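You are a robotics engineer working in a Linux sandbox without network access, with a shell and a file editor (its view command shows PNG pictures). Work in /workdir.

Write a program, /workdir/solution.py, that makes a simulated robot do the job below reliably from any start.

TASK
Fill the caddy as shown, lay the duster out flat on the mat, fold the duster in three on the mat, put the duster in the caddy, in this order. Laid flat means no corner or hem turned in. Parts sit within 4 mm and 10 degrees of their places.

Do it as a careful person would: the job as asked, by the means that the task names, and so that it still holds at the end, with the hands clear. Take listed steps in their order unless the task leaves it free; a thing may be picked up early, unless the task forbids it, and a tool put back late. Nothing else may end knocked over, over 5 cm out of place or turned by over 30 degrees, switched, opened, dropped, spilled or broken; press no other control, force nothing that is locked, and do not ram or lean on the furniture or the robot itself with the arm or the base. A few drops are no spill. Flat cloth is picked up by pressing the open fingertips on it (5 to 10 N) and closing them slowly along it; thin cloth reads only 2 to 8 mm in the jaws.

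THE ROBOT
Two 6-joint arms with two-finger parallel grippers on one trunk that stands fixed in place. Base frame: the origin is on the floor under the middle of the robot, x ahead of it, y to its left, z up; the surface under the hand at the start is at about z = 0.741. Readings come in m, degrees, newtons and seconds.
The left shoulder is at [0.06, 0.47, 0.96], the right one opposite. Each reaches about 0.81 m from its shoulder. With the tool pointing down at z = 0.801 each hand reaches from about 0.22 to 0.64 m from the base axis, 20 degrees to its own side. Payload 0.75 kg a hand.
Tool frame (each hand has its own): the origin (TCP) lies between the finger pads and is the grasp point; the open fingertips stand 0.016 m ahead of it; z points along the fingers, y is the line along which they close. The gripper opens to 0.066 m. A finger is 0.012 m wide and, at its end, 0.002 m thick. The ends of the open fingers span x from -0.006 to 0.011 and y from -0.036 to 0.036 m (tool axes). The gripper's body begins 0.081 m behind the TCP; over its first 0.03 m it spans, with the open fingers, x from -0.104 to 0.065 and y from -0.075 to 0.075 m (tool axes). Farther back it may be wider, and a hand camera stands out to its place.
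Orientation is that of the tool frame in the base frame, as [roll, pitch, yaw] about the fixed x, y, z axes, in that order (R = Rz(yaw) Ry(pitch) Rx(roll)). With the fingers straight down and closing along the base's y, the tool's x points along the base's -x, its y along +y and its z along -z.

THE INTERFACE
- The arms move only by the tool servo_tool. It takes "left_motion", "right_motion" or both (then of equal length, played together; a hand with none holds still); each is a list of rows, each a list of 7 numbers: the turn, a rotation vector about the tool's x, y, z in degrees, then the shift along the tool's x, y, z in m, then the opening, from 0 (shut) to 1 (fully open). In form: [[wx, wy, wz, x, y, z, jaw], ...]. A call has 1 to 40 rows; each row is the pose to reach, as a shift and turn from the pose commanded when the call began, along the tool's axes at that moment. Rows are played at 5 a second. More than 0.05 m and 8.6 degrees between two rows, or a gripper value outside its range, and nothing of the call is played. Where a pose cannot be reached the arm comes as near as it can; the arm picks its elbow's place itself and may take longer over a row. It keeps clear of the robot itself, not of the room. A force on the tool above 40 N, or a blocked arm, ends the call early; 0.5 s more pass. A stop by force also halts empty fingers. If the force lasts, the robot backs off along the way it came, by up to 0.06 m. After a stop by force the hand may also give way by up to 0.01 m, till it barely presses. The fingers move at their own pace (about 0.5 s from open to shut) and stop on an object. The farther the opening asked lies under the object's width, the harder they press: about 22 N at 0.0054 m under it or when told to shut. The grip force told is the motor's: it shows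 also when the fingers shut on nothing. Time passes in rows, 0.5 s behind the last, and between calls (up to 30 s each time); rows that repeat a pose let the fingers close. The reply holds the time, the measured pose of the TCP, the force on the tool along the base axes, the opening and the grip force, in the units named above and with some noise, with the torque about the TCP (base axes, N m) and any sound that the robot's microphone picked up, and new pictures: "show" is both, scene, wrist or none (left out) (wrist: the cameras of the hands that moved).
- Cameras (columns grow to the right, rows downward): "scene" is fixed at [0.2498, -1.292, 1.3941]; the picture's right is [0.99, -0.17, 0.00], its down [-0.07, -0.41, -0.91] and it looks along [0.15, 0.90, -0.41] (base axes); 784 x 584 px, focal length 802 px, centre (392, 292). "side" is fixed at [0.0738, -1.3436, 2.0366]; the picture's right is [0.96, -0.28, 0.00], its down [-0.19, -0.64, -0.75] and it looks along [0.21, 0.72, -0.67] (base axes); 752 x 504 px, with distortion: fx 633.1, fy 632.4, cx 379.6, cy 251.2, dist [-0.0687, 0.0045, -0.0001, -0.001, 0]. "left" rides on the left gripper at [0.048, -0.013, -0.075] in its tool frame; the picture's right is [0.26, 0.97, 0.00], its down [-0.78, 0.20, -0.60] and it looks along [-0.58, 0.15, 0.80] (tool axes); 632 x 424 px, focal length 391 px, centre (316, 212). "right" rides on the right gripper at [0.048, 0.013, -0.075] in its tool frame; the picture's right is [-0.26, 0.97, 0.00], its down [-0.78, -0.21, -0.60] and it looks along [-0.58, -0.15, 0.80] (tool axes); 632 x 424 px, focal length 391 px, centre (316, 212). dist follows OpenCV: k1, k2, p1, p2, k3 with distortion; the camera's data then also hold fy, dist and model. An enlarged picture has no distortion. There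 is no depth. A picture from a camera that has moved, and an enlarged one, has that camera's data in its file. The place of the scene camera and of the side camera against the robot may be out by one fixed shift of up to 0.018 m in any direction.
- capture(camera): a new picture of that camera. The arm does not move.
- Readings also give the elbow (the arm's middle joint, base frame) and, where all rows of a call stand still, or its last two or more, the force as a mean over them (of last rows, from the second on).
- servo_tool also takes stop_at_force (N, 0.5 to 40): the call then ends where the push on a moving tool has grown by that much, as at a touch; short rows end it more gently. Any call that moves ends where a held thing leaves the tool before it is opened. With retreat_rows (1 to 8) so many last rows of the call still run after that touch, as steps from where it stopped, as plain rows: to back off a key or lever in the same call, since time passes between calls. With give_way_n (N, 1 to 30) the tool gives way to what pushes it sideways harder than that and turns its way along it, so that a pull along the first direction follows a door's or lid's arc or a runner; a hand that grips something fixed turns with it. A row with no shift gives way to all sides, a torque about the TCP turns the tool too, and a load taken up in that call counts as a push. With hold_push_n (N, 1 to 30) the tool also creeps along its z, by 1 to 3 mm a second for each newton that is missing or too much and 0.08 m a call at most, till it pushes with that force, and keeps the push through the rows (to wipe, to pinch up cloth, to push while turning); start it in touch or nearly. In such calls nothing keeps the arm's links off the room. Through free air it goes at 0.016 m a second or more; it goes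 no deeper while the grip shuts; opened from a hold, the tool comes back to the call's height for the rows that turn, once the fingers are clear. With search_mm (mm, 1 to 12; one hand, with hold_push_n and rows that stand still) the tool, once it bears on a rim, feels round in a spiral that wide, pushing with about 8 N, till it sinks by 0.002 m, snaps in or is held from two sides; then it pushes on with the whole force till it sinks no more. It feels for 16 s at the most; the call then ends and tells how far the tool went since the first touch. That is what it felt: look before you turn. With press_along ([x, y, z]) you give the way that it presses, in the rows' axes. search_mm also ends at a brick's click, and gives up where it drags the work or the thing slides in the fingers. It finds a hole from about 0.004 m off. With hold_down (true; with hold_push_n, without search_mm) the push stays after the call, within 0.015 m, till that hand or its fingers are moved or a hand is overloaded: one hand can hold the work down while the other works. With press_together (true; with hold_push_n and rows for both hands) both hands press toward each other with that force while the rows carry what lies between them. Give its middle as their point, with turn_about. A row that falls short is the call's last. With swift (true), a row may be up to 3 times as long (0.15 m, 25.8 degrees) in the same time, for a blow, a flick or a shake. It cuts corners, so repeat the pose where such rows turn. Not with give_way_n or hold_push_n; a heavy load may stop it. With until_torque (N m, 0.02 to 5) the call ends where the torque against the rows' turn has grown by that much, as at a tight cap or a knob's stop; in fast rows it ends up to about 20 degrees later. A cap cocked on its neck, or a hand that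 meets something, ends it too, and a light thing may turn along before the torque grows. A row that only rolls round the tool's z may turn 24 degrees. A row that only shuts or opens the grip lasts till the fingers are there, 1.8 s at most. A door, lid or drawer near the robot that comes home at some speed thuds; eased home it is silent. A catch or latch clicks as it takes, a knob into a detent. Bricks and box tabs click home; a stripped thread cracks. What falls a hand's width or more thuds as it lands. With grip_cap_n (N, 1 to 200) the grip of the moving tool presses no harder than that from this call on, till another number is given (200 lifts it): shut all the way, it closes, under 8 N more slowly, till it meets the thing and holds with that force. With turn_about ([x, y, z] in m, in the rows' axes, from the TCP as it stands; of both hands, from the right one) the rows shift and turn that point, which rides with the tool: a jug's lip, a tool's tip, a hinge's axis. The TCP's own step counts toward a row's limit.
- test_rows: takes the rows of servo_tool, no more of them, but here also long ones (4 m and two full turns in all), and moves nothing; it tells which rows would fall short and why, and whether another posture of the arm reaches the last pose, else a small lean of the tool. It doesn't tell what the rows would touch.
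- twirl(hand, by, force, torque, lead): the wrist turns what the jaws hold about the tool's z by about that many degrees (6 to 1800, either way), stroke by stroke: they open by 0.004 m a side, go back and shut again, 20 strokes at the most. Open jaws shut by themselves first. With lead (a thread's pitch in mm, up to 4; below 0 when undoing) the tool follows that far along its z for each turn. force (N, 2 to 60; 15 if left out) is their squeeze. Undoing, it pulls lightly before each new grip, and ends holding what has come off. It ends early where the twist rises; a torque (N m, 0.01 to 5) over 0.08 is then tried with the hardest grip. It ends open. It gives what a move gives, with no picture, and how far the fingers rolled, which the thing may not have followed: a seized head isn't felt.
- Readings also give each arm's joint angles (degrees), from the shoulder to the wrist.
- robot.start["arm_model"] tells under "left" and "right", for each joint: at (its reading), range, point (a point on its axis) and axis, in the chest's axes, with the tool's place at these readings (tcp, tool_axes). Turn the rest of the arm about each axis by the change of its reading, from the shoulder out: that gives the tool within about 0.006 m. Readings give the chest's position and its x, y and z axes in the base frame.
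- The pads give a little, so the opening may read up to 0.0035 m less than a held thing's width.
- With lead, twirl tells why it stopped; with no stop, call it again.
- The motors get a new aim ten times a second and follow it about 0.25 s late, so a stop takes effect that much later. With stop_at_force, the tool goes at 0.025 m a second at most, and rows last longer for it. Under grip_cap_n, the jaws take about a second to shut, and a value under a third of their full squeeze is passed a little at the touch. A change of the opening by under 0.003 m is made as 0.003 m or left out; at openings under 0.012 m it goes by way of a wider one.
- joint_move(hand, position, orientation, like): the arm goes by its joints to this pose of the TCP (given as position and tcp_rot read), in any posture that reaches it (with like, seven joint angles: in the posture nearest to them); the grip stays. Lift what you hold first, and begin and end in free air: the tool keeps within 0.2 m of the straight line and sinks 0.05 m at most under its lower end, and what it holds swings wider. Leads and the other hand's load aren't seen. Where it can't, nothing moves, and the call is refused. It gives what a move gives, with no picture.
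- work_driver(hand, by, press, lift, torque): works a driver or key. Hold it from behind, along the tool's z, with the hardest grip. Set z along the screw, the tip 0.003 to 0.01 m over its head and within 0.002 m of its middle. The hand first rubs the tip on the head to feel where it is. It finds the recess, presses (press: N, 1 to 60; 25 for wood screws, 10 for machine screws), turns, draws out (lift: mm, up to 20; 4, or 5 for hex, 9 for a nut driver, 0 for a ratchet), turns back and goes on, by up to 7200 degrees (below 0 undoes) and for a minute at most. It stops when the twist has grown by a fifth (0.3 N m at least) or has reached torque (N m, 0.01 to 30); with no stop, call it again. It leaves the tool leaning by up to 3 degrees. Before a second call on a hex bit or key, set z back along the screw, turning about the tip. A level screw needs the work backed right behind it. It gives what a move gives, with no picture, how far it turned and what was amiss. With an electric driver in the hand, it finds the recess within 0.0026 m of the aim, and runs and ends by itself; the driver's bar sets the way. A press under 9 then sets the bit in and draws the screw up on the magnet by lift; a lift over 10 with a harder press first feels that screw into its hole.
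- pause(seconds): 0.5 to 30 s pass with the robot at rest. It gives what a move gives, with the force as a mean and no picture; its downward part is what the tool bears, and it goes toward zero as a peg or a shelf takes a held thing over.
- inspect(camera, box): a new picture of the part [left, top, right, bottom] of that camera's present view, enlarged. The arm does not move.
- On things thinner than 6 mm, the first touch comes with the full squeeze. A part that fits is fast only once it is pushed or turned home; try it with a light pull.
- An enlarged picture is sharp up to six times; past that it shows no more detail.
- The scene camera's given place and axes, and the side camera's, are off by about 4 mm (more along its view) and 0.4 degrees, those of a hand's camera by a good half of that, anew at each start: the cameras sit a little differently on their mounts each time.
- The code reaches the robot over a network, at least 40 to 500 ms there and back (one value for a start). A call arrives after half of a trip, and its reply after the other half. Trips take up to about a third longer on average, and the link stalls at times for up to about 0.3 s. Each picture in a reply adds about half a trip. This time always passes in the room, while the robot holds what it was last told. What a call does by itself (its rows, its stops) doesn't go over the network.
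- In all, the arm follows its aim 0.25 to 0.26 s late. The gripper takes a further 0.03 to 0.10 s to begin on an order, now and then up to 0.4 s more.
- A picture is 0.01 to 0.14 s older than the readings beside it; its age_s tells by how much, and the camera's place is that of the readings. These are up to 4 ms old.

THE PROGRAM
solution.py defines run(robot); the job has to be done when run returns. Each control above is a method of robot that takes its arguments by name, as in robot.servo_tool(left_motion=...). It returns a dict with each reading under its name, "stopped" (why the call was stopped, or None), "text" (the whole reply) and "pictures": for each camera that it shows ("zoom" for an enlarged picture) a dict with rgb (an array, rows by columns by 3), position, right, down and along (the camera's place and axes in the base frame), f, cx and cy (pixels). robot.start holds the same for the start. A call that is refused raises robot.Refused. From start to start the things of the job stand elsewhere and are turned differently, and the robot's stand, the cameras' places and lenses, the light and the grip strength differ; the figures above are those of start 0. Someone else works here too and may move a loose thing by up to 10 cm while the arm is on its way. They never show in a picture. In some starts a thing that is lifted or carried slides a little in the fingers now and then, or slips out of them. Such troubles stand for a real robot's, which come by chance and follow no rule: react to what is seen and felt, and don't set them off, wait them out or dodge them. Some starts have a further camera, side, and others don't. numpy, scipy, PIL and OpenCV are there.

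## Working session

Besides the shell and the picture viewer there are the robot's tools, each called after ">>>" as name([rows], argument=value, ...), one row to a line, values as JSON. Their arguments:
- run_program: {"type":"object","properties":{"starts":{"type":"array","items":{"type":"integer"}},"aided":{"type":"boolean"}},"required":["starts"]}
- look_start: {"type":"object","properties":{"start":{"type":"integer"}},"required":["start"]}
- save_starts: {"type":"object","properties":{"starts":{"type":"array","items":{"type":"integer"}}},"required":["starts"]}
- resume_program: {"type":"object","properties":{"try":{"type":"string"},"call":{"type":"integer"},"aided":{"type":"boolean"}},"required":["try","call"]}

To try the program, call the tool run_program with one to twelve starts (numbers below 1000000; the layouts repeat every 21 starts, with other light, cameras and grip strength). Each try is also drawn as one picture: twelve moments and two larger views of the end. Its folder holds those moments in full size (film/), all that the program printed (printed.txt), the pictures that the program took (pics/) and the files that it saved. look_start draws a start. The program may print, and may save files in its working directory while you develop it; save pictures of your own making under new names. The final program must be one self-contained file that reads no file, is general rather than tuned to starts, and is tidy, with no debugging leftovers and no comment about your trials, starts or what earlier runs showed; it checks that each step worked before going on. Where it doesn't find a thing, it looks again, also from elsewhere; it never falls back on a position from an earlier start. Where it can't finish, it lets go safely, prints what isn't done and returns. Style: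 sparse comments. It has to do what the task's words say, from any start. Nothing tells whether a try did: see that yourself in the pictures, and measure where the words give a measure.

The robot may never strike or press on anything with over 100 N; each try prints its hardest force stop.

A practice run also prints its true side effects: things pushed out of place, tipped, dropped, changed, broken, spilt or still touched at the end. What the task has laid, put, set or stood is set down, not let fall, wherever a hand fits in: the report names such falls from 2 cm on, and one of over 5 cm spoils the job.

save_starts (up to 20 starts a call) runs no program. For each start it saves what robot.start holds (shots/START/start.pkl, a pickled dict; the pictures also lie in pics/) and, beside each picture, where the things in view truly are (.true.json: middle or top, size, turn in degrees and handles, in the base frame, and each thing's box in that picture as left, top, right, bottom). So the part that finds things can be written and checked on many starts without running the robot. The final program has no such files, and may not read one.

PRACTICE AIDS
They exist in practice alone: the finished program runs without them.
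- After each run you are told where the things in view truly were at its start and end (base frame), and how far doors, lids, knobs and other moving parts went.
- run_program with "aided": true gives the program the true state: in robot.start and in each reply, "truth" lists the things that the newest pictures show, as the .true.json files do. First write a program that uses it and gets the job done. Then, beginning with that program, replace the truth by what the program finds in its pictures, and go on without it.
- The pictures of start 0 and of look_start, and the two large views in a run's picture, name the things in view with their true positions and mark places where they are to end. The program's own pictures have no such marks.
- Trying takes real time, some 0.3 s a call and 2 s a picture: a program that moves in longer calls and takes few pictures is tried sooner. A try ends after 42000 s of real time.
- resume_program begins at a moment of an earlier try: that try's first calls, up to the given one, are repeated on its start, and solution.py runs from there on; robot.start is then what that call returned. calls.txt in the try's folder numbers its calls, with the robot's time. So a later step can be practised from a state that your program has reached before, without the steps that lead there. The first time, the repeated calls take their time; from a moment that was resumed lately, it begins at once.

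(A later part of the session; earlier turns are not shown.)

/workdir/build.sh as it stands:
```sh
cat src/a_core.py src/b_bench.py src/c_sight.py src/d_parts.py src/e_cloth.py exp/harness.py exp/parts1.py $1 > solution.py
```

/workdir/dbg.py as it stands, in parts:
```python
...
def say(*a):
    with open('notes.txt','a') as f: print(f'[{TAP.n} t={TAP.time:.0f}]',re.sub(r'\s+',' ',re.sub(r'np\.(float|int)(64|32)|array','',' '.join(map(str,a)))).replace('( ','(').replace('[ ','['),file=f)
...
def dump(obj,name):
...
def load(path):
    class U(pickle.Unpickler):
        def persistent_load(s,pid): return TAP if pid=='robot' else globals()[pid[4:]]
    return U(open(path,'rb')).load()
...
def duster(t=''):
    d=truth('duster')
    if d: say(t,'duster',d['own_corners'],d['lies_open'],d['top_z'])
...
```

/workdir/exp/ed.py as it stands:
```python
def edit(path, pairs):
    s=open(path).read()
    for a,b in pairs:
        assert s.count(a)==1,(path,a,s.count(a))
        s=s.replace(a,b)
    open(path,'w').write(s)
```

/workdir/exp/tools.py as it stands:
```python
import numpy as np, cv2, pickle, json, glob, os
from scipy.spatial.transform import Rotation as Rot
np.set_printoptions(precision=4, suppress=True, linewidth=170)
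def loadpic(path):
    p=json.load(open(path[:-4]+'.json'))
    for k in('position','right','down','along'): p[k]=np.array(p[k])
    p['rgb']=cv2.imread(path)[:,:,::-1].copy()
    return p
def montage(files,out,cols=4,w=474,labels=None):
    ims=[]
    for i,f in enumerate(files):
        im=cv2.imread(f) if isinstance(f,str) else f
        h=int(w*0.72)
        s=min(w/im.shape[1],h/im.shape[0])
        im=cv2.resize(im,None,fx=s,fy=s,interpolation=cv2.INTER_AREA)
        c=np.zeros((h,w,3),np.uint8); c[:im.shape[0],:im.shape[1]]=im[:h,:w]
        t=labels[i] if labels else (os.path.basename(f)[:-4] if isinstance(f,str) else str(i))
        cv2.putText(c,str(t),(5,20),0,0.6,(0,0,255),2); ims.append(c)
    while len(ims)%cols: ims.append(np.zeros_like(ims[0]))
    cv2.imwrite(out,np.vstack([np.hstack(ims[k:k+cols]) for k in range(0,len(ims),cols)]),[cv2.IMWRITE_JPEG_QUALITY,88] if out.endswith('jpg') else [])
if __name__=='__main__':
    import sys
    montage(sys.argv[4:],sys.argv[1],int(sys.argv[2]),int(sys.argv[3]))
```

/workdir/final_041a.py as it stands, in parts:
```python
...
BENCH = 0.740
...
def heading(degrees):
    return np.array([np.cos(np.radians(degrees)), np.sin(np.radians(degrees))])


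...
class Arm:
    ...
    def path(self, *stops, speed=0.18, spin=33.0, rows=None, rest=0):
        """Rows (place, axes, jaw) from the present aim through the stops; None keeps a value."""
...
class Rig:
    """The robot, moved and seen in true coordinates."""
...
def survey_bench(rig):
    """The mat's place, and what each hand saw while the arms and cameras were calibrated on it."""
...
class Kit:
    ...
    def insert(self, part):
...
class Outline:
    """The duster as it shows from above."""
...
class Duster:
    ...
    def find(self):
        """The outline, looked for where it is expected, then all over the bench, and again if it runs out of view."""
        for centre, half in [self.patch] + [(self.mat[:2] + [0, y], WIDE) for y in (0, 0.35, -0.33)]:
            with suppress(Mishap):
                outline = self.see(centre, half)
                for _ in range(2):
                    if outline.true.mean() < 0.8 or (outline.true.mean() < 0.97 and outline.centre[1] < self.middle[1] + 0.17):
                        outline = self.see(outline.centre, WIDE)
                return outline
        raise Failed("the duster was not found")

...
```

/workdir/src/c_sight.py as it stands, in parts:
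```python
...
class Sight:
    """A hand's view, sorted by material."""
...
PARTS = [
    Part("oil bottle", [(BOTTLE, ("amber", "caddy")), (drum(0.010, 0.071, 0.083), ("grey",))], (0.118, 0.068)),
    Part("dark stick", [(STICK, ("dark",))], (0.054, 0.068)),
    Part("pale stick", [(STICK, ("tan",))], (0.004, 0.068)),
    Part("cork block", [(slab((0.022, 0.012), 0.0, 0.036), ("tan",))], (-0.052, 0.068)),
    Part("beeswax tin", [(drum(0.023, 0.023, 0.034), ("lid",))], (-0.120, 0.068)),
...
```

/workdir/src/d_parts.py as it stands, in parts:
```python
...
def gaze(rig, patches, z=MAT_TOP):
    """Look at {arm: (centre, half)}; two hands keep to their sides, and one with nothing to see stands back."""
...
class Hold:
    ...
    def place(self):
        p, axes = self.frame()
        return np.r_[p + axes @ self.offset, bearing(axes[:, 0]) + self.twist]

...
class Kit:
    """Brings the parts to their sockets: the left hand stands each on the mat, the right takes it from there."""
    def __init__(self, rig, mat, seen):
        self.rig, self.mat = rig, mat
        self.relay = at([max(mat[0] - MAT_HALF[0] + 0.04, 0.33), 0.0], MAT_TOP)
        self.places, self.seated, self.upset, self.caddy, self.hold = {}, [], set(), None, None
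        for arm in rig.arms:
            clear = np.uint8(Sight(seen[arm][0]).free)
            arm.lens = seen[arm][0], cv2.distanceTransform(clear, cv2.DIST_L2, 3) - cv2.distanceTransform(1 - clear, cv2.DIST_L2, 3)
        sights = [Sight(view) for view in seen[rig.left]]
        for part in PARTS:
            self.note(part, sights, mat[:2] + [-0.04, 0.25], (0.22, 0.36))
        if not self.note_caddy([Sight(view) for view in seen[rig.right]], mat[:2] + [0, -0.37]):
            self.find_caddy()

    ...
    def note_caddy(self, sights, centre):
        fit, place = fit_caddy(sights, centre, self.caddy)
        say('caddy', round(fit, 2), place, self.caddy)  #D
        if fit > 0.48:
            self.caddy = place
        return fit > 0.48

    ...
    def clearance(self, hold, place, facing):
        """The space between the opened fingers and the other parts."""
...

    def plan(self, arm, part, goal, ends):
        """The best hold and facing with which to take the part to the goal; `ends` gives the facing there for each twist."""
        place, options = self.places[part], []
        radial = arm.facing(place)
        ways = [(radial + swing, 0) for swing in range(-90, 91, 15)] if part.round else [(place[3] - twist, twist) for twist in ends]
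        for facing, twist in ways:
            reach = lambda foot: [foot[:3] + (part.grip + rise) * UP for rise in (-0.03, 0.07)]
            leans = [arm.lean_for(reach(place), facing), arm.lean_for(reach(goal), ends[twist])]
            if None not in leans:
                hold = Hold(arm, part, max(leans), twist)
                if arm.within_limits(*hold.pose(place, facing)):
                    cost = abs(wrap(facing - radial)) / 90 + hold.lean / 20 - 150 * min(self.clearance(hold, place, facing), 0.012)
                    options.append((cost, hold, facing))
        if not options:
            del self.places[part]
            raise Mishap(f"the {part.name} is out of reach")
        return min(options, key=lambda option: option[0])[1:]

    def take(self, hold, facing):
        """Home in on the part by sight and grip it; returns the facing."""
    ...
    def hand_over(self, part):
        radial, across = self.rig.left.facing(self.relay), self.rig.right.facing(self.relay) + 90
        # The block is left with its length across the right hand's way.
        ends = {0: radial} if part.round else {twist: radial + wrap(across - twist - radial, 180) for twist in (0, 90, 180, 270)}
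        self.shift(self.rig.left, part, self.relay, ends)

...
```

View /tmp/m.png

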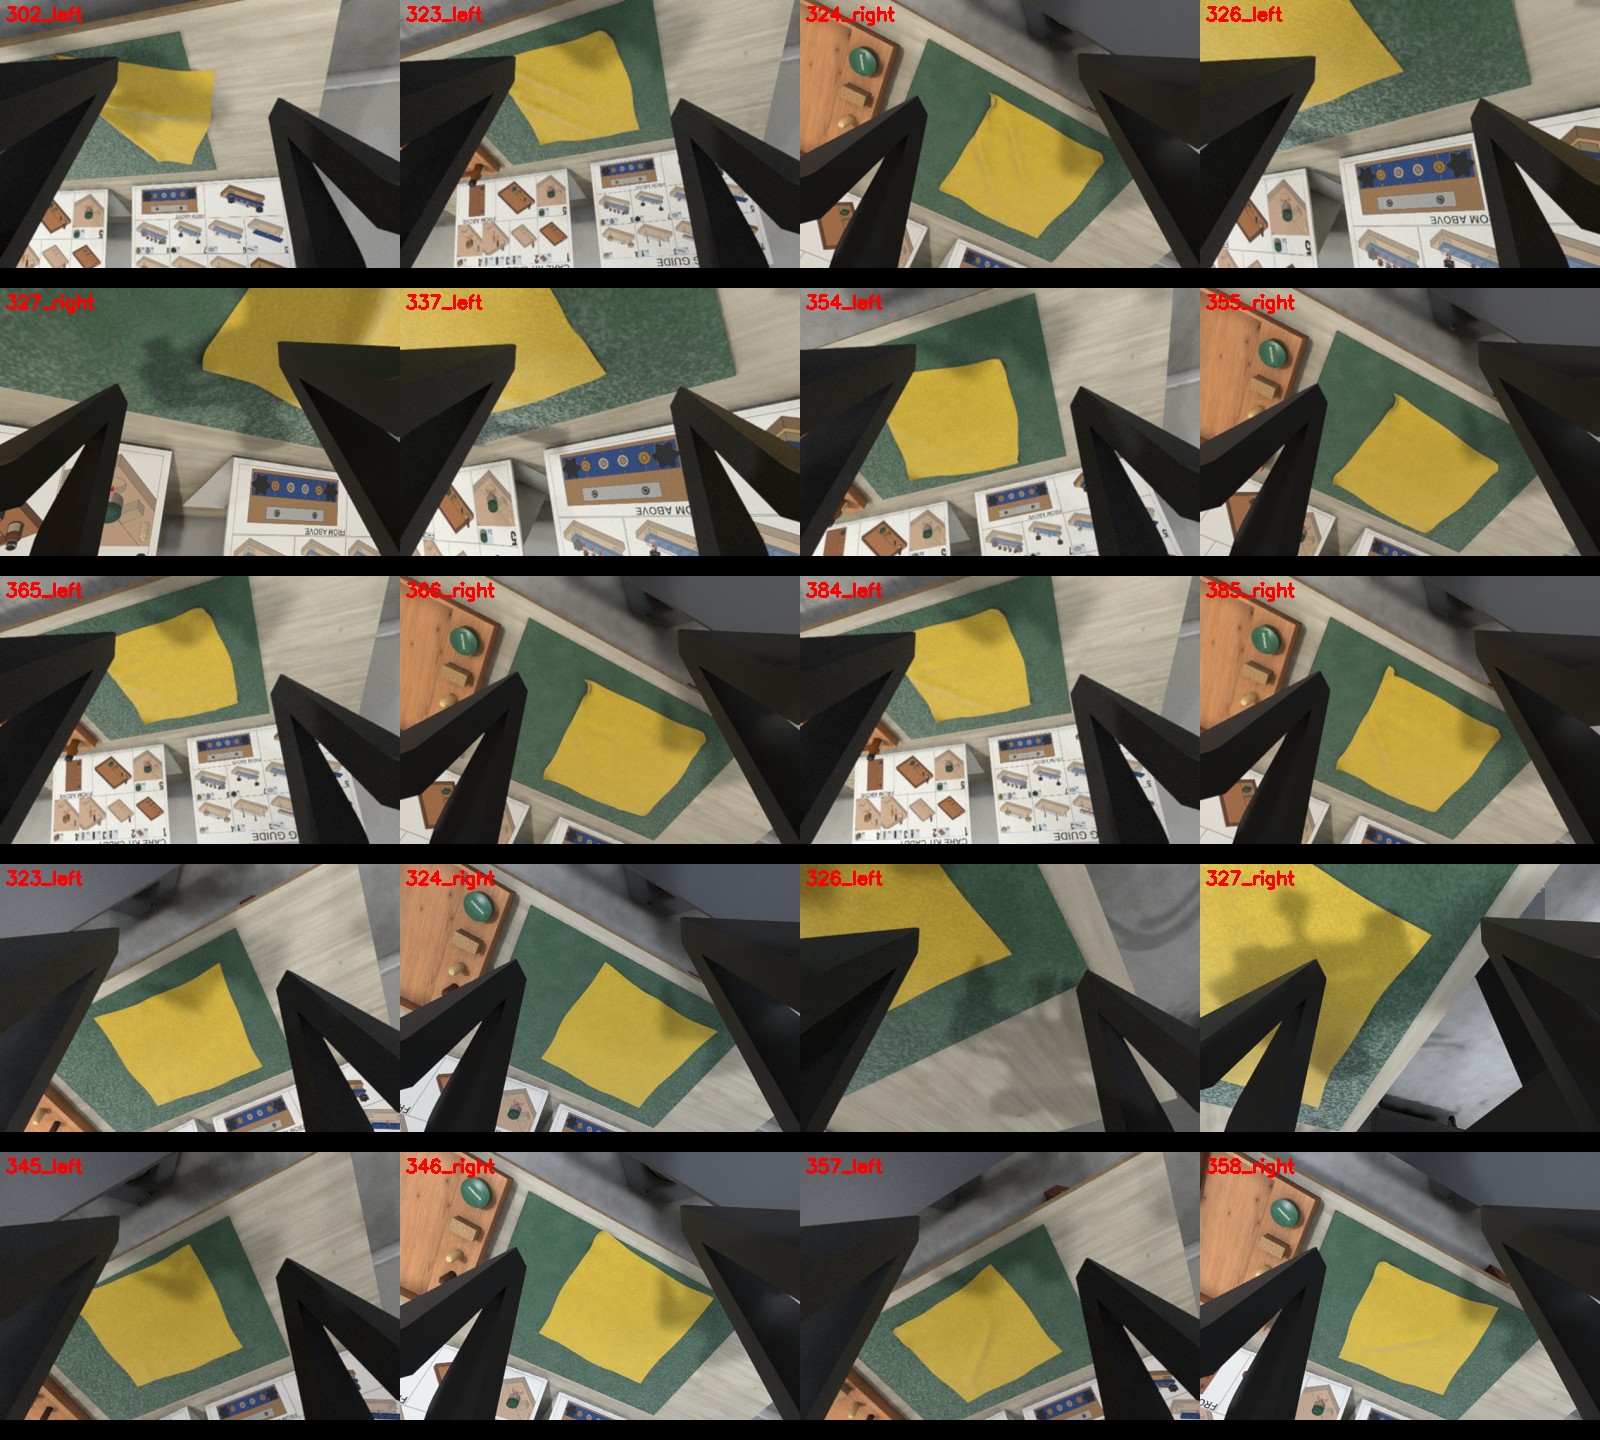

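View /tmp/m2.png

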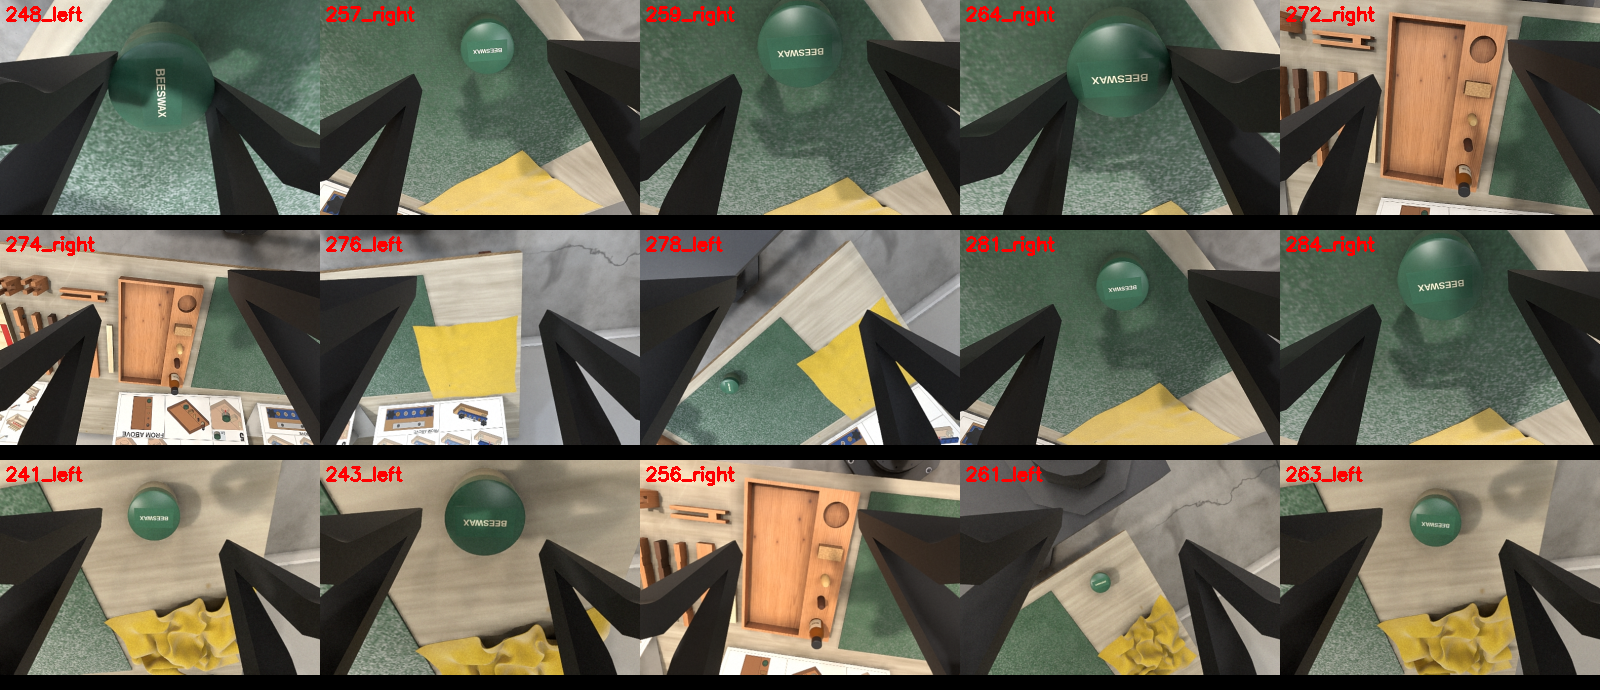

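```bash
cd /workdir && python - <<'EOF'
import cv2,numpy as np,sys
sys.path.insert(0,'exp')
from tools import montage
P='runs/043_start249/pics/'
ims=[];lab=[]
for n in '300_left 303_right 305_left 306_right 368_left 369_right 387_left 388_right'.split():
    ims.append(cv2.imread(P+n+'.png')); lab.append('249 '+n)
P='runs/042_start242/pics/'
for n in '334_left 349_right 361_left 362_right'.split():
    ims.append(cv2.imread(P+n+'.png')); lab.append('242 '+n)
montage(ims,'/tmp/m.png',3,540,lab)
EOF
sed -n 262,345p runs/043_start249/calls.txt | awk '{printf "%s:%s:%s ", $1,$2,substr($4,1,3)}'
```

```text
262:328.7:ser 263:328.9:cap 264:332.1:ser 265:332.2:cap 266:332.4:cap 267:335.5:ser 268:335.6:cap 269:335.9:cap 270:337.8:ser 271:338.6:ser 272:339.5:ser 273:340.5:ser 274:341.5:ser 275:348.1:ser 276:350.1:ser 277:354.4:ser 278:358.9:ser 279:359.8:ser 280:361.6:ser 281:362.9:ser 282:364.1:ser 283:368.2:ser 284:368.4:cap 285:368.6:cap 286:372.2:ser 287:372.4:cap 288:372.6:cap 289:374.6:ser 290:375.4:ser 291:376.3:ser 292:377.3:ser 293:379.6:ser 294:380.6:ser 295:381.7:ser 296:382.9:ser 297:383.1:cap 298:385.2:ser 299:386.2:ser 300:387.0:ser 301:388.1:ser 302:395.2:ser 303:396.3:ser 304:397.2:ser 305:398.1:ser 306:399.1:ser 307:401.0:ser 308:402.2:ser 309:403.4:ser 310:404.8:ser 311:406.1:ser 312:409.4:ser 313:409.6:cap 314:409.8:cap 315:412.6:ser 316:414.7:ser 317:415.5:ser 318:416.5:ser 319:417.5:ser 320:419.6:ser 321:421.0:ser 322:423.9:ser 323:424.0:cap 324:424.2:cap 325:428.3:ser 326:428.5:cap 327:428.7:cap 328:430.6:ser 329:431.5:ser 330:432.3:ser 331:433.4:ser 332:440.0:ser 333:441.8:ser 334:445.7:ser 335:450.2:ser 336:451.0:ser 337:452.9:ser 338:454.1:ser 339:455.4:ser 340:459.6:ser 341:459.8:cap 342:460.0:cap 343:464.1:ser 344:464.2:cap 345:464.4:cap 
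```

View /tmp/m.png

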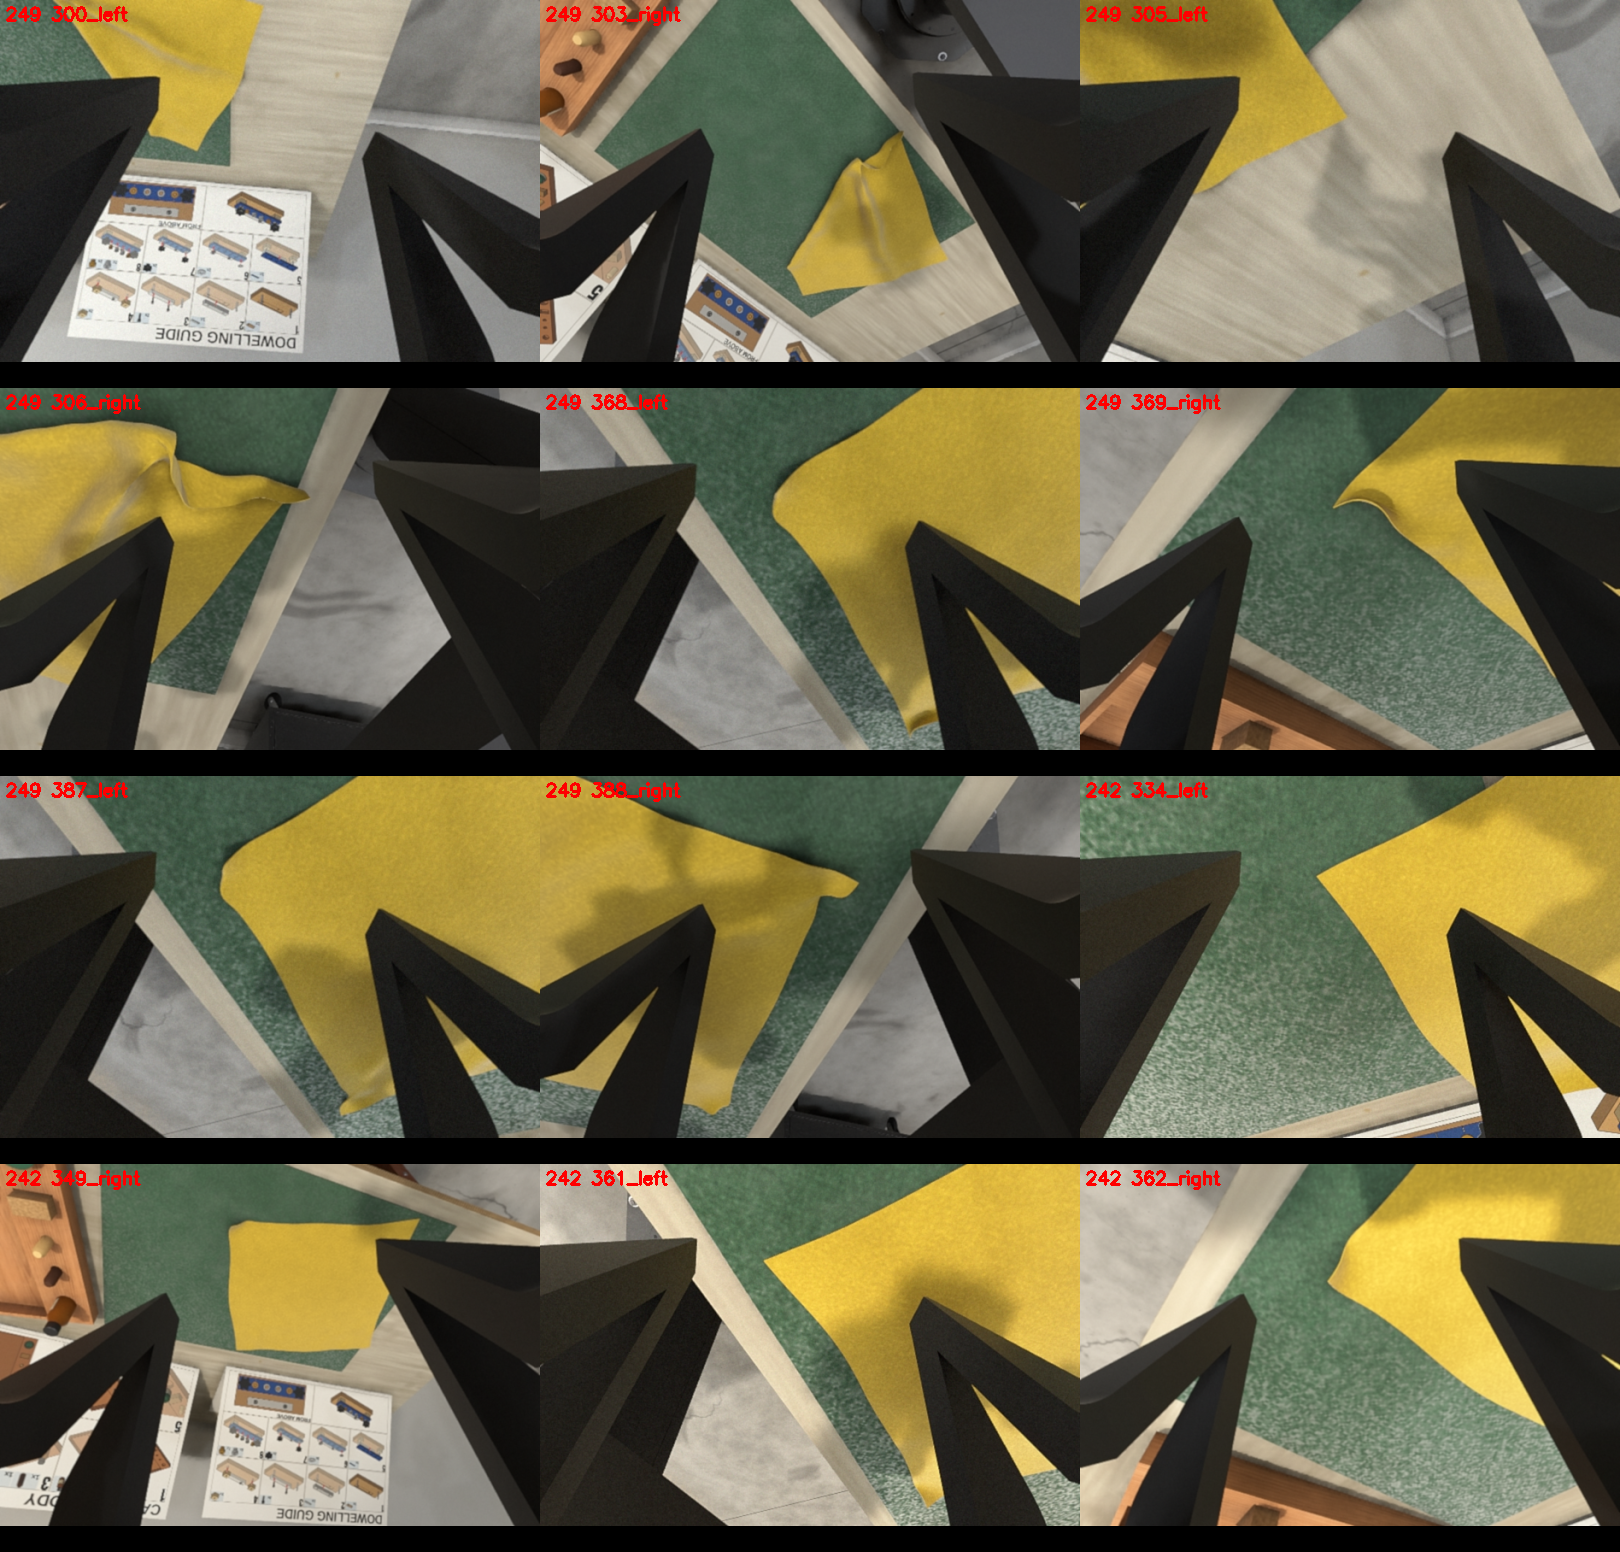

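```bash
cd /workdir && P=runs/043_start249/pics; python exp/tools.py /tmp/m.png 3 500 $P/{192_left,243_left,246_left,255_left,264_right,273_right}.png; ls runs/043_start249/film; sed -n 205,263p runs/043_start249/calls.txt | awk '{printf "%s:%s:%s ", $1,$2,substr($4,1,3)}'; ls -d runs/*start228 runs/*start186 runs/*start144 runs/*start102 runs/*start81 runs/*start39 runs/*start18 2>/dev/null
```

```text
00_0s.png
01_28s.png
02_59s.png
03_81s.png
04_104s.png
05_130s.png
06_172s.png
07_219s.png
08_273s.png
09_339s.png
10_450s.png
11_544s.png
205:260.6:ser 206:261.6:ser 207:263.6:ser 208:263.8:cap 209:266.5:ser 210:266.6:cap 211:268.2:ser 212:269.1:ser 213:269.3:cap 214:270.6:ser 215:271.5:ser 216:272.4:ser 217:273.3:ser 218:275.5:ser 219:276.5:ser 220:279.6:ser 221:279.7:cap 222:280.9:ser 223:282.0:ser 224:283.2:ser 225:284.5:ser 226:285.6:ser 227:288.4:ser 228:291.7:ser 229:291.8:cap 230:293.4:ser 231:294.3:ser 232:294.4:cap 233:295.8:ser 234:296.6:ser 235:297.5:ser 236:298.3:ser 237:300.4:ser 238:300.6:cap 239:301.9:ser 240:304.7:ser 241:304.9:cap 242:307.0:ser 243:307.8:ser 244:308.7:ser 245:309.5:ser 246:310.4:ser 247:311.2:ser 248:312.1:ser 249:312.9:ser 250:314.8:ser 251:315.6:ser 252:316.7:ser 253:317.7:ser 254:318.6:ser 255:319.4:ser 256:320.2:ser 257:321.5:ser 258:322.8:ser 259:323.8:ser 260:325.8:ser 261:326.0:cap 262:328.7:ser 263:328.9:cap runs/016_start39
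runs/019_start102
runs/022_start144
runs/031_start186
runs/039_start228
```

View /tmp/m.png

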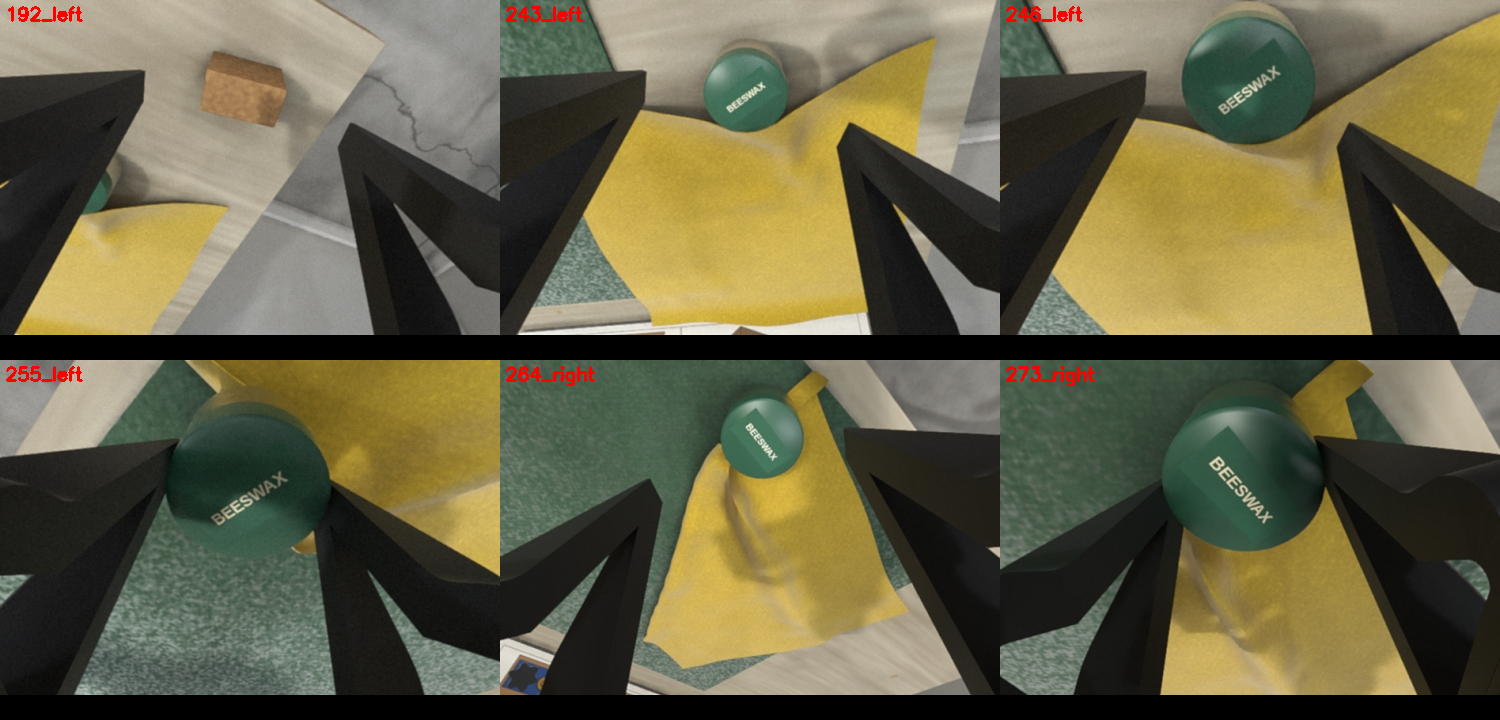

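```bash
cd /workdir && python - <<'EOF'
import cv2,numpy as np,sys,glob,json
sys.path.insert(0,'exp')
from tools import montage
ims=[];lab=[]
for d in 'runs/039_start228 runs/031_start186 runs/022_start144 runs/019_start102'.split():
    fs=sorted(glob.glob(d+'/pics/*left.png'))
    J=[json.load(open(f[:-3]+'json')) for f in fs]
    pos=np.array([(j.get('position') or j.get('pos')) for j in J])
    idx=[i for i in range(len(fs)) if pos[i,2]<0.9 and np.hypot(pos[i,0]-0.40,pos[i,1]-0.31)<0.06]
    print(d,[(fs[i][-12:],pos[i].round(2).tolist()) for i in idx])
    i=idx[-1]
    for k in (i,i+1,i+2):
        ims.append(cv2.imread(fs[k])); lab.append(d[5:]+' '+fs[k][-12:-4])
montage(ims,'/tmp/m.png',3,440,lab)
EOF
```

```text
runs/039_start228 [('244_left.png', [0.4, 0.3, 0.88])]
runs/031_start186 [('242_left.png', [0.4, 0.3, 0.88])]
runs/022_start144 [('250_left.png', [0.4, 0.3, 0.87])]
runs/019_start102 [('246_left.png', [0.4, 0.3, 0.87])]
```

View /tmp/m.png

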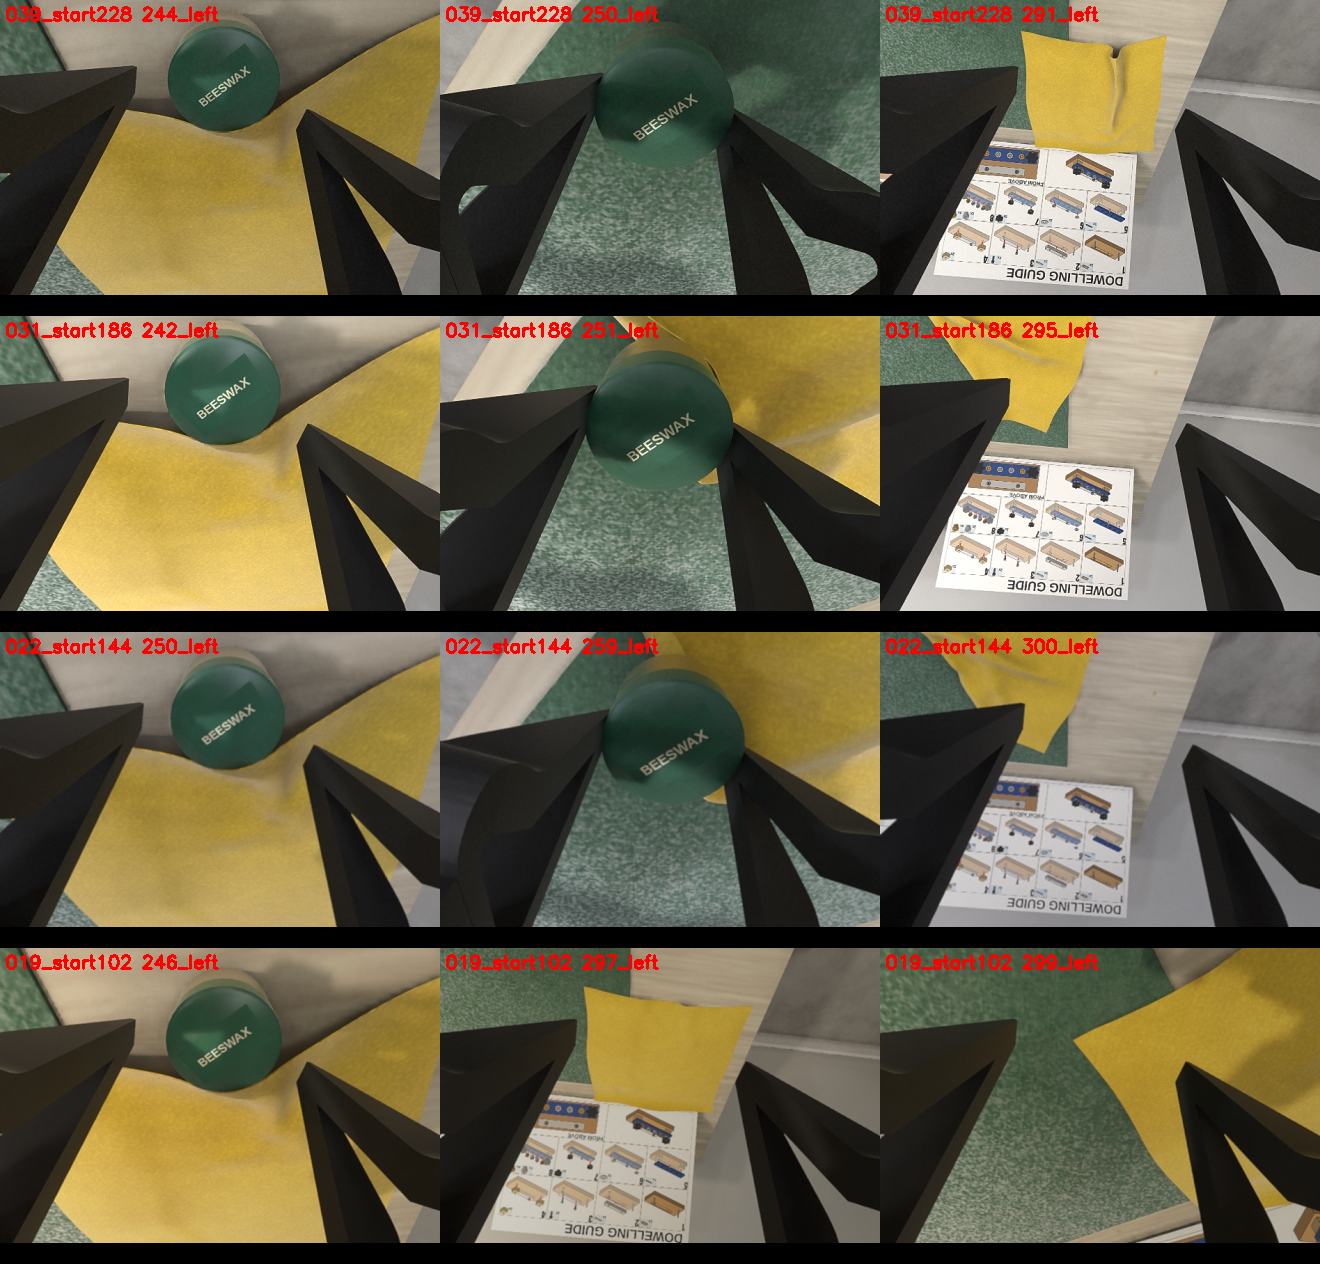

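```bash
cd /workdir && cp -r src src_bak_042 && cat > /tmp/ed2.py <<'EOF'
import sys; sys.path.insert(0,'exp')
from ed import edit
edit('src/d_parts.py',[
('''        if not self.note_caddy([Sight(view) for view in seen[rig.right]], mat[:2] + [0, -0.37]):
''','''        with suppress(Mishap):
            self.cloth = np.float32(Outline(sights, mat[:2] + [0.08, 0.3], (0.25, 0.35), BENCH + 0.01, ("duster",)).rim)
        if not self.note_caddy([Sight(view) for view in seen[rig.right]], mat[:2] + [0, -0.37]):
'''),
('''        self.places, self.seated, self.upset, self.caddy, self.hold = {}, [], set(), None, None
''','''        self.places, self.seated, self.upset = {}, [], set()
        self.caddy = self.cloth = self.hold = None
'''),
('''    def plan(self, arm, part, goal, ends):
''','''    def off_cloth(self, hold, place, facing):
        """How far the fingers keep from the duster, whose hem may stand up beside the part and be gripped with it."""
        if self.cloth is None:
            return 0.0
        tips = place[:2] + np.outer([-1, 1], (hold.width / 2 + 0.004) * heading(facing + 90))
        return -max(cv2.pointPolygonTest(self.cloth, tuple(tip), True) for tip in tips)

    def plan(self, arm, part, goal, ends):
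'''),
('''                    options.append((cost, hold, facing))
''','''                    options.append((cost - 35 * np.clip(self.off_cloth(hold, place, facing), -0.005, 0.015), hold, facing))
'''),
('''        return min(options, key=lambda option: option[0])[1:]

    def take(''','''        say('plan', part.name, [(round(f), round(c, 2), round(self.off_cloth(h, place, f) * 1e3), round(self.clearance(h, place, f) * 1e3)) for c, h, f in sorted(options, key=lambda o: o[0])[:4]], 'radial', round(radial))  #D
        return min(options, key=lambda option: option[0])[1:]

    def take('''),
])
EOF
python /tmp/ed2.py; cat > exp/e25.py <<'EOF'
def main(robot):
    rig=Rig(robot); kit=Kit(rig,*survey_bench(rig)); dump((rig,kit),'survey')
    tin=PARTS[-1]
    say('cloth', None if kit.cloth is None else (kit.cloth.min(0),kit.cloth.max(0)))
    duster()
    kit.hand_over(tin)
    gaze(rig,{rig.left:(kit.mat[:2]+[0.08,0.3],(0.16,0.15))}); duster()
EOF
sh build.sh exp/e25.py; grep -n "grip" src/c_sight.py | head
```

```text
128:        self.grip = max(self.height / 2, 0.012) if upright else GRIP
```

>>> run_program(starts=[249,186,144,228], aided=true)

```text
start 249: the program ran to its end; ended at 50 s after 37 calls; force stops 0; side effects: none; picture: runs/044_start249/film.png
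truly, at the start (base frame, m): caddy middle [0.507, -0.416, 0.755], turned -91.0 degrees; beeswax tin middle [0.449, 0.296, 0.757], turned 118.0 degrees; cork rubbing block middle [0.337, 0.372, 0.758], turned -78.0 degrees; pale filler stick middle [0.37, 0.242, 0.765], turned -157.0 degrees; dark filler stick middle [0.362, 0.296, 0.765], turned -167.0 degrees; small oil bottle middle [0.31, 0.281, 0.781], turned -166.0 degrees; duster middle [0.591, 0.274, 0.743], its own corners [[0.444, 0.41, 0.742], [0.444, 0.143, 0.744], [0.724, 0.135, 0.749], [0.726, 0.415, 0.748]], 98% lying open; mat top [0.49, -0.035, 0.743], turned -90.0 degrees; caddy top [0.507, -0.448, 0.746], turned -91.0 degrees
truly, at the end (base frame, m): caddy middle [0.507, -0.416, 0.755], turned -91.0 degrees; beeswax tin middle [0.346, 0.003, 0.76], turned 84.0 degrees; cork rubbing block middle [0.337, 0.372, 0.758], turned -78.0 degrees; pale filler stick middle [0.37, 0.242, 0.765], turned -157.0 degrees; dark filler stick middle [0.362, 0.296, 0.765], turned -167.0 degrees; small oil bottle middle [0.31, 0.281, 0.781], turned -166.0 degrees; duster middle [0.59, 0.274, 0.742], its own corners [[0.444, 0.416, 0.741], [0.444, 0.143, 0.744], [0.724, 0.135, 0.749], [0.725, 0.416, 0.746]], 100% lying open; mat top [0.49, -0.035, 0.743], turned -90.0 degrees; caddy top [0.507, -0.448, 0.746], turned -91.0 degrees; forked post middle [0.38, -0.611, 0.75], turned 0.0 degrees; model slat middle [0.548, -0.55, 0.745], turned 0.0 degrees; model leg middle [0.36, -0.717, 0.768], turned -93.0 degrees; crest rail middle [0.548, -0.606, 0.747], turned 0.0 degrees

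start 186: the program ran to its end; ended at 46 s after 37 calls; force stops 0; side effects: none; picture: runs/044_start186/film.png
truly, at the start (base frame, m): caddy middle [0.507, -0.416, 0.755], turned -91.0 degrees; beeswax tin middle [0.449, 0.296, 0.757], turned 118.0 degrees; cork rubbing block middle [0.337, 0.372, 0.758], turned -78.0 degrees; pale filler stick middle [0.37, 0.242, 0.765], turned -157.0 degrees; dark filler stick middle [0.363, 0.296, 0.765], turned -167.0 degrees; small oil bottle middle [0.31, 0.281, 0.781], turned -166.0 degrees; duster middle [0.592, 0.274, 0.743], its own corners [[0.444, 0.41, 0.742], [0.444, 0.143, 0.744], [0.724, 0.134, 0.749], [0.726, 0.415, 0.748]], 98% lying open; mat top [0.49, -0.035, 0.743], turned -90.0 degrees; caddy top [0.507, -0.448, 0.746], turned -91.0 degrees
truly, at the end (base frame, m): caddy middle [0.507, -0.416, 0.755], turned -91.0 degrees; beeswax tin middle [0.345, 0.003, 0.76], turned 83.0 degrees; cork rubbing block middle [0.337, 0.372, 0.758], turned -78.0 degrees; pale filler stick middle [0.37, 0.242, 0.765], turned -157.0 degrees; dark filler stick middle [0.363, 0.296, 0.765], turned -167.0 degrees; small oil bottle middle [0.31, 0.281, 0.781], turned -166.0 degrees; duster middle [0.591, 0.274, 0.742], its own corners [[0.445, 0.417, 0.741], [0.444, 0.142, 0.744], [0.724, 0.134, 0.749], [0.726, 0.415, 0.747]], 100% lying open; mat top [0.49, -0.035, 0.743], turned -90.0 degrees; caddy top [0.507, -0.448, 0.746], turned -91.0 degrees; forked post middle [0.38, -0.611, 0.75], turned 0.0 degrees; model slat middle [0.548, -0.55, 0.745], turned 0.0 degrees; model leg middle [0.36, -0.717, 0.768], turned -93.0 degrees; crest rail middle [0.548, -0.606, 0.747], turned 0.0 degrees

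start 144: the program ran to its end; ended at 51 s after 37 calls; force stops 0; side effects: none; picture: runs/044_start144/film.png
truly, at the start (base frame, m): caddy middle [0.507, -0.416, 0.755], turned -91.0 degrees; beeswax tin middle [0.449, 0.296, 0.757], turned 118.0 degrees; cork rubbing block middle [0.337, 0.372, 0.758], turned -78.0 degrees; pale filler stick middle [0.37, 0.242, 0.765], turned -157.0 degrees; dark filler stick middle [0.363, 0.296, 0.765], turned -167.0 degrees; small oil bottle middle [0.31, 0.281, 0.781], turned -166.0 degrees; duster middle [0.592, 0.274, 0.743], its own corners [[0.444, 0.41, 0.742], [0.444, 0.143, 0.744], [0.724, 0.134, 0.749], [0.726, 0.415, 0.748]], 98% lying open; mat top [0.49, -0.035, 0.743], turned -90.0 degrees; caddy top [0.507, -0.448, 0.746], turned -91.0 degrees
truly, at the end (base frame, m): caddy middle [0.507, -0.416, 0.755], turned -91.0 degrees; beeswax tin middle [0.344, 0.001, 0.76], turned 83.0 degrees; cork rubbing block middle [0.337, 0.372, 0.758], turned -78.0 degrees; pale filler stick middle [0.37, 0.242, 0.765], turned -157.0 degrees; dark filler stick middle [0.363, 0.296, 0.765], turned -167.0 degrees; small oil bottle middle [0.31, 0.281, 0.781], turned -166.0 degrees; duster middle [0.59, 0.274, 0.742], its own corners [[0.442, 0.41, 0.741], [0.444, 0.142, 0.744], [0.724, 0.135, 0.75], [0.723, 0.416, 0.745]], 99% lying open; mat top [0.49, -0.035, 0.743], turned -90.0 degrees; caddy top [0.507, -0.448, 0.746], turned -91.0 degrees; forked post middle [0.38, -0.611, 0.75], turned 0.0 degrees; model slat middle [0.548, -0.55, 0.745], turned 0.0 degrees; model leg middle [0.36, -0.717, 0.768], turned -93.0 degrees; crest rail middle [0.548, -0.606, 0.747], turned 0.0 degrees

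start 228: the program ran to its end; ended at 54 s after 38 calls; force stops 0; side effects: none; picture: runs/044_start228/film.png
truly, at the start (base frame, m): caddy middle [0.507, -0.416, 0.755], turned -91.0 degrees; beeswax tin middle [0.449, 0.296, 0.757], turned 118.0 degrees; cork rubbing block middle [0.337, 0.372, 0.758], turned -78.0 degrees; pale filler stick middle [0.37, 0.242, 0.765], turned -157.0 degrees; dark filler stick middle [0.362, 0.296, 0.765], turned -167.0 degrees; small oil bottle middle [0.31, 0.281, 0.781], turned -166.0 degrees; duster middle [0.591, 0.274, 0.743], its own corners [[0.444, 0.41, 0.742], [0.444, 0.143, 0.744], [0.724, 0.135, 0.749], [0.726, 0.415, 0.748]], 98% lying open; mat top [0.49, -0.035, 0.743], turned -90.0 degrees; caddy top [0.507, -0.448, 0.746], turned -91.0 degrees
truly, at the end (base frame, m): caddy middle [0.507, -0.416, 0.755], turned -91.0 degrees; beeswax tin middle [0.346, 0.003, 0.76], turned 82.0 degrees; cork rubbing block middle [0.337, 0.372, 0.758], turned -78.0 degrees; pale filler stick middle [0.37, 0.242, 0.765], turned -157.0 degrees; dark filler stick middle [0.362, 0.296, 0.765], turned -167.0 degrees; small oil bottle middle [0.31, 0.281, 0.781], turned -166.0 degrees; duster middle [0.591, 0.274, 0.742], its own corners [[0.445, 0.417, 0.741], [0.444, 0.142, 0.744], [0.724, 0.135, 0.749], [0.725, 0.416, 0.746]], 100% lying open; mat top [0.49, -0.035, 0.743], turned -90.0 degrees; caddy top [0.507, -0.448, 0.746], turned -91.0 degrees; forked post middle [0.38, -0.611, 0.75], turned 0.0 degrees; model slat middle [0.548, -0.55, 0.745], turned 0.0 degrees; model leg middle [0.36, -0.717, 0.768], turned -93.0 degrees; crest rail middle [0.548, -0.606, 0.747], turned 0.0 degrees
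```

```bash
cd /workdir && cp final_042.py solution.py; grep -hE "plan|cloth|grasp" runs/044_*/notes.txt | cut -c1-200; sed -n 118,135p src/c_sight.py; grep -n "^GRIP" src/*.py
```

```text
[18 t=20] cloth (([0.4403, 0.1296], dtype=float32), ([0.7361, 0.4096], dtype=float32))
[18 t=20] plan beeswax tin [(-25, (-2.27), 13, 20), (-10, (-2.16), 19, 20), (5, (-1.99), 16, 20), (-40, (-1.96), 9, 20)] radial -25
[26 t=34] grasp left p [0.45 0.2943 0.7746] err [-1.6 0.8 -1.4] [-0.2 0.5 -0. ] F [1.6 -1.5 -5.2] gap 0.06 0.1
[18 t=18] cloth (([0.4394, 0.1301], dtype=float32), ([0.7353, 0.4091], dtype=float32))
[18 t=18] plan beeswax tin [(-25, (-2.29), 14, 20), (-10, (-2.16), 20, 20), (5, (-1.99), 16, 20), (-40, (-1.98), 10, 20)] radial -25
[26 t=31] grasp left p [0.4514 0.2932 0.7753] err [1.6 0.4 -0.7] [-0. -0.4 0.3] F [4.4 -2. -4.3] gap 0.0601 0.1
[18 t=21] cloth (([0.4402, 0.1296], dtype=float32), ([0.7365, 0.4089], dtype=float32))
[18 t=21] plan beeswax tin [(-25, (-2.29), 14, 20), (-10, (-2.16), 19, 20), (5, (-1.99), 16, 20), (-40, (-1.95), 9, 20)] radial -25
[27 t=38] grasp left p [0.4497 0.2924 0.7762] err [-0.3 -0.8 0.2] [-0.3 0. 0.1] F [3. -3.1 -5.7] gap 0.06 0.1
[18 t=20] cloth (([0.4407, 0.1277], dtype=float32), ([0.7367, 0.4066], dtype=float32))
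[18 t=20] plan beeswax tin [(-25, (-2.3), 14, 20), (-10, (-2.16), 20, 20), (5, (-1.99), 16, 20), (-40, (-1.94), 9, 20)] radial -25
[26 t=35] grasp left p [0.453 0.2915 0.7765] err [1.6 -1.8 0.5] [-0.5 0. 0.2] F [-0.4 -0.7 -5.6] gap 0.06 0.1


class Part:
    """A part of the kit, standing or fallen: its size, its looks as convex pieces, and its socket in the caddy."""

    def __init__(self, name, pieces, socket=(0, 0), upright=None):
        self.name, self.pieces, self.socket, self.upright = name, pieces, np.array(socket), upright or self
        self.solid = np.vstack([points for points, _ in pieces])
        self.half, self.height = np.abs(self.solid[:, :2]).max(0), self.solid[:, 2].max()
        self.round = abs(self.half[0] - self.half[1]) < 0.001 and not upright
        self.grip = max(self.height / 2, 0.012) if upright else GRIP
        # How far either way its yaw has to be searched.
        self.swing = 0 if self.round else 180 if self.upright.round else 90
        self.fallen = [] if upright else [self.on_its_side(yaw) for yaw in ((0,) if self.round else (0, 90))]

    @property
    def waist(self):
        return min(GRIP, self.height - 0.008)
src/c_sight.py:191:GRIP = 0.030
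```

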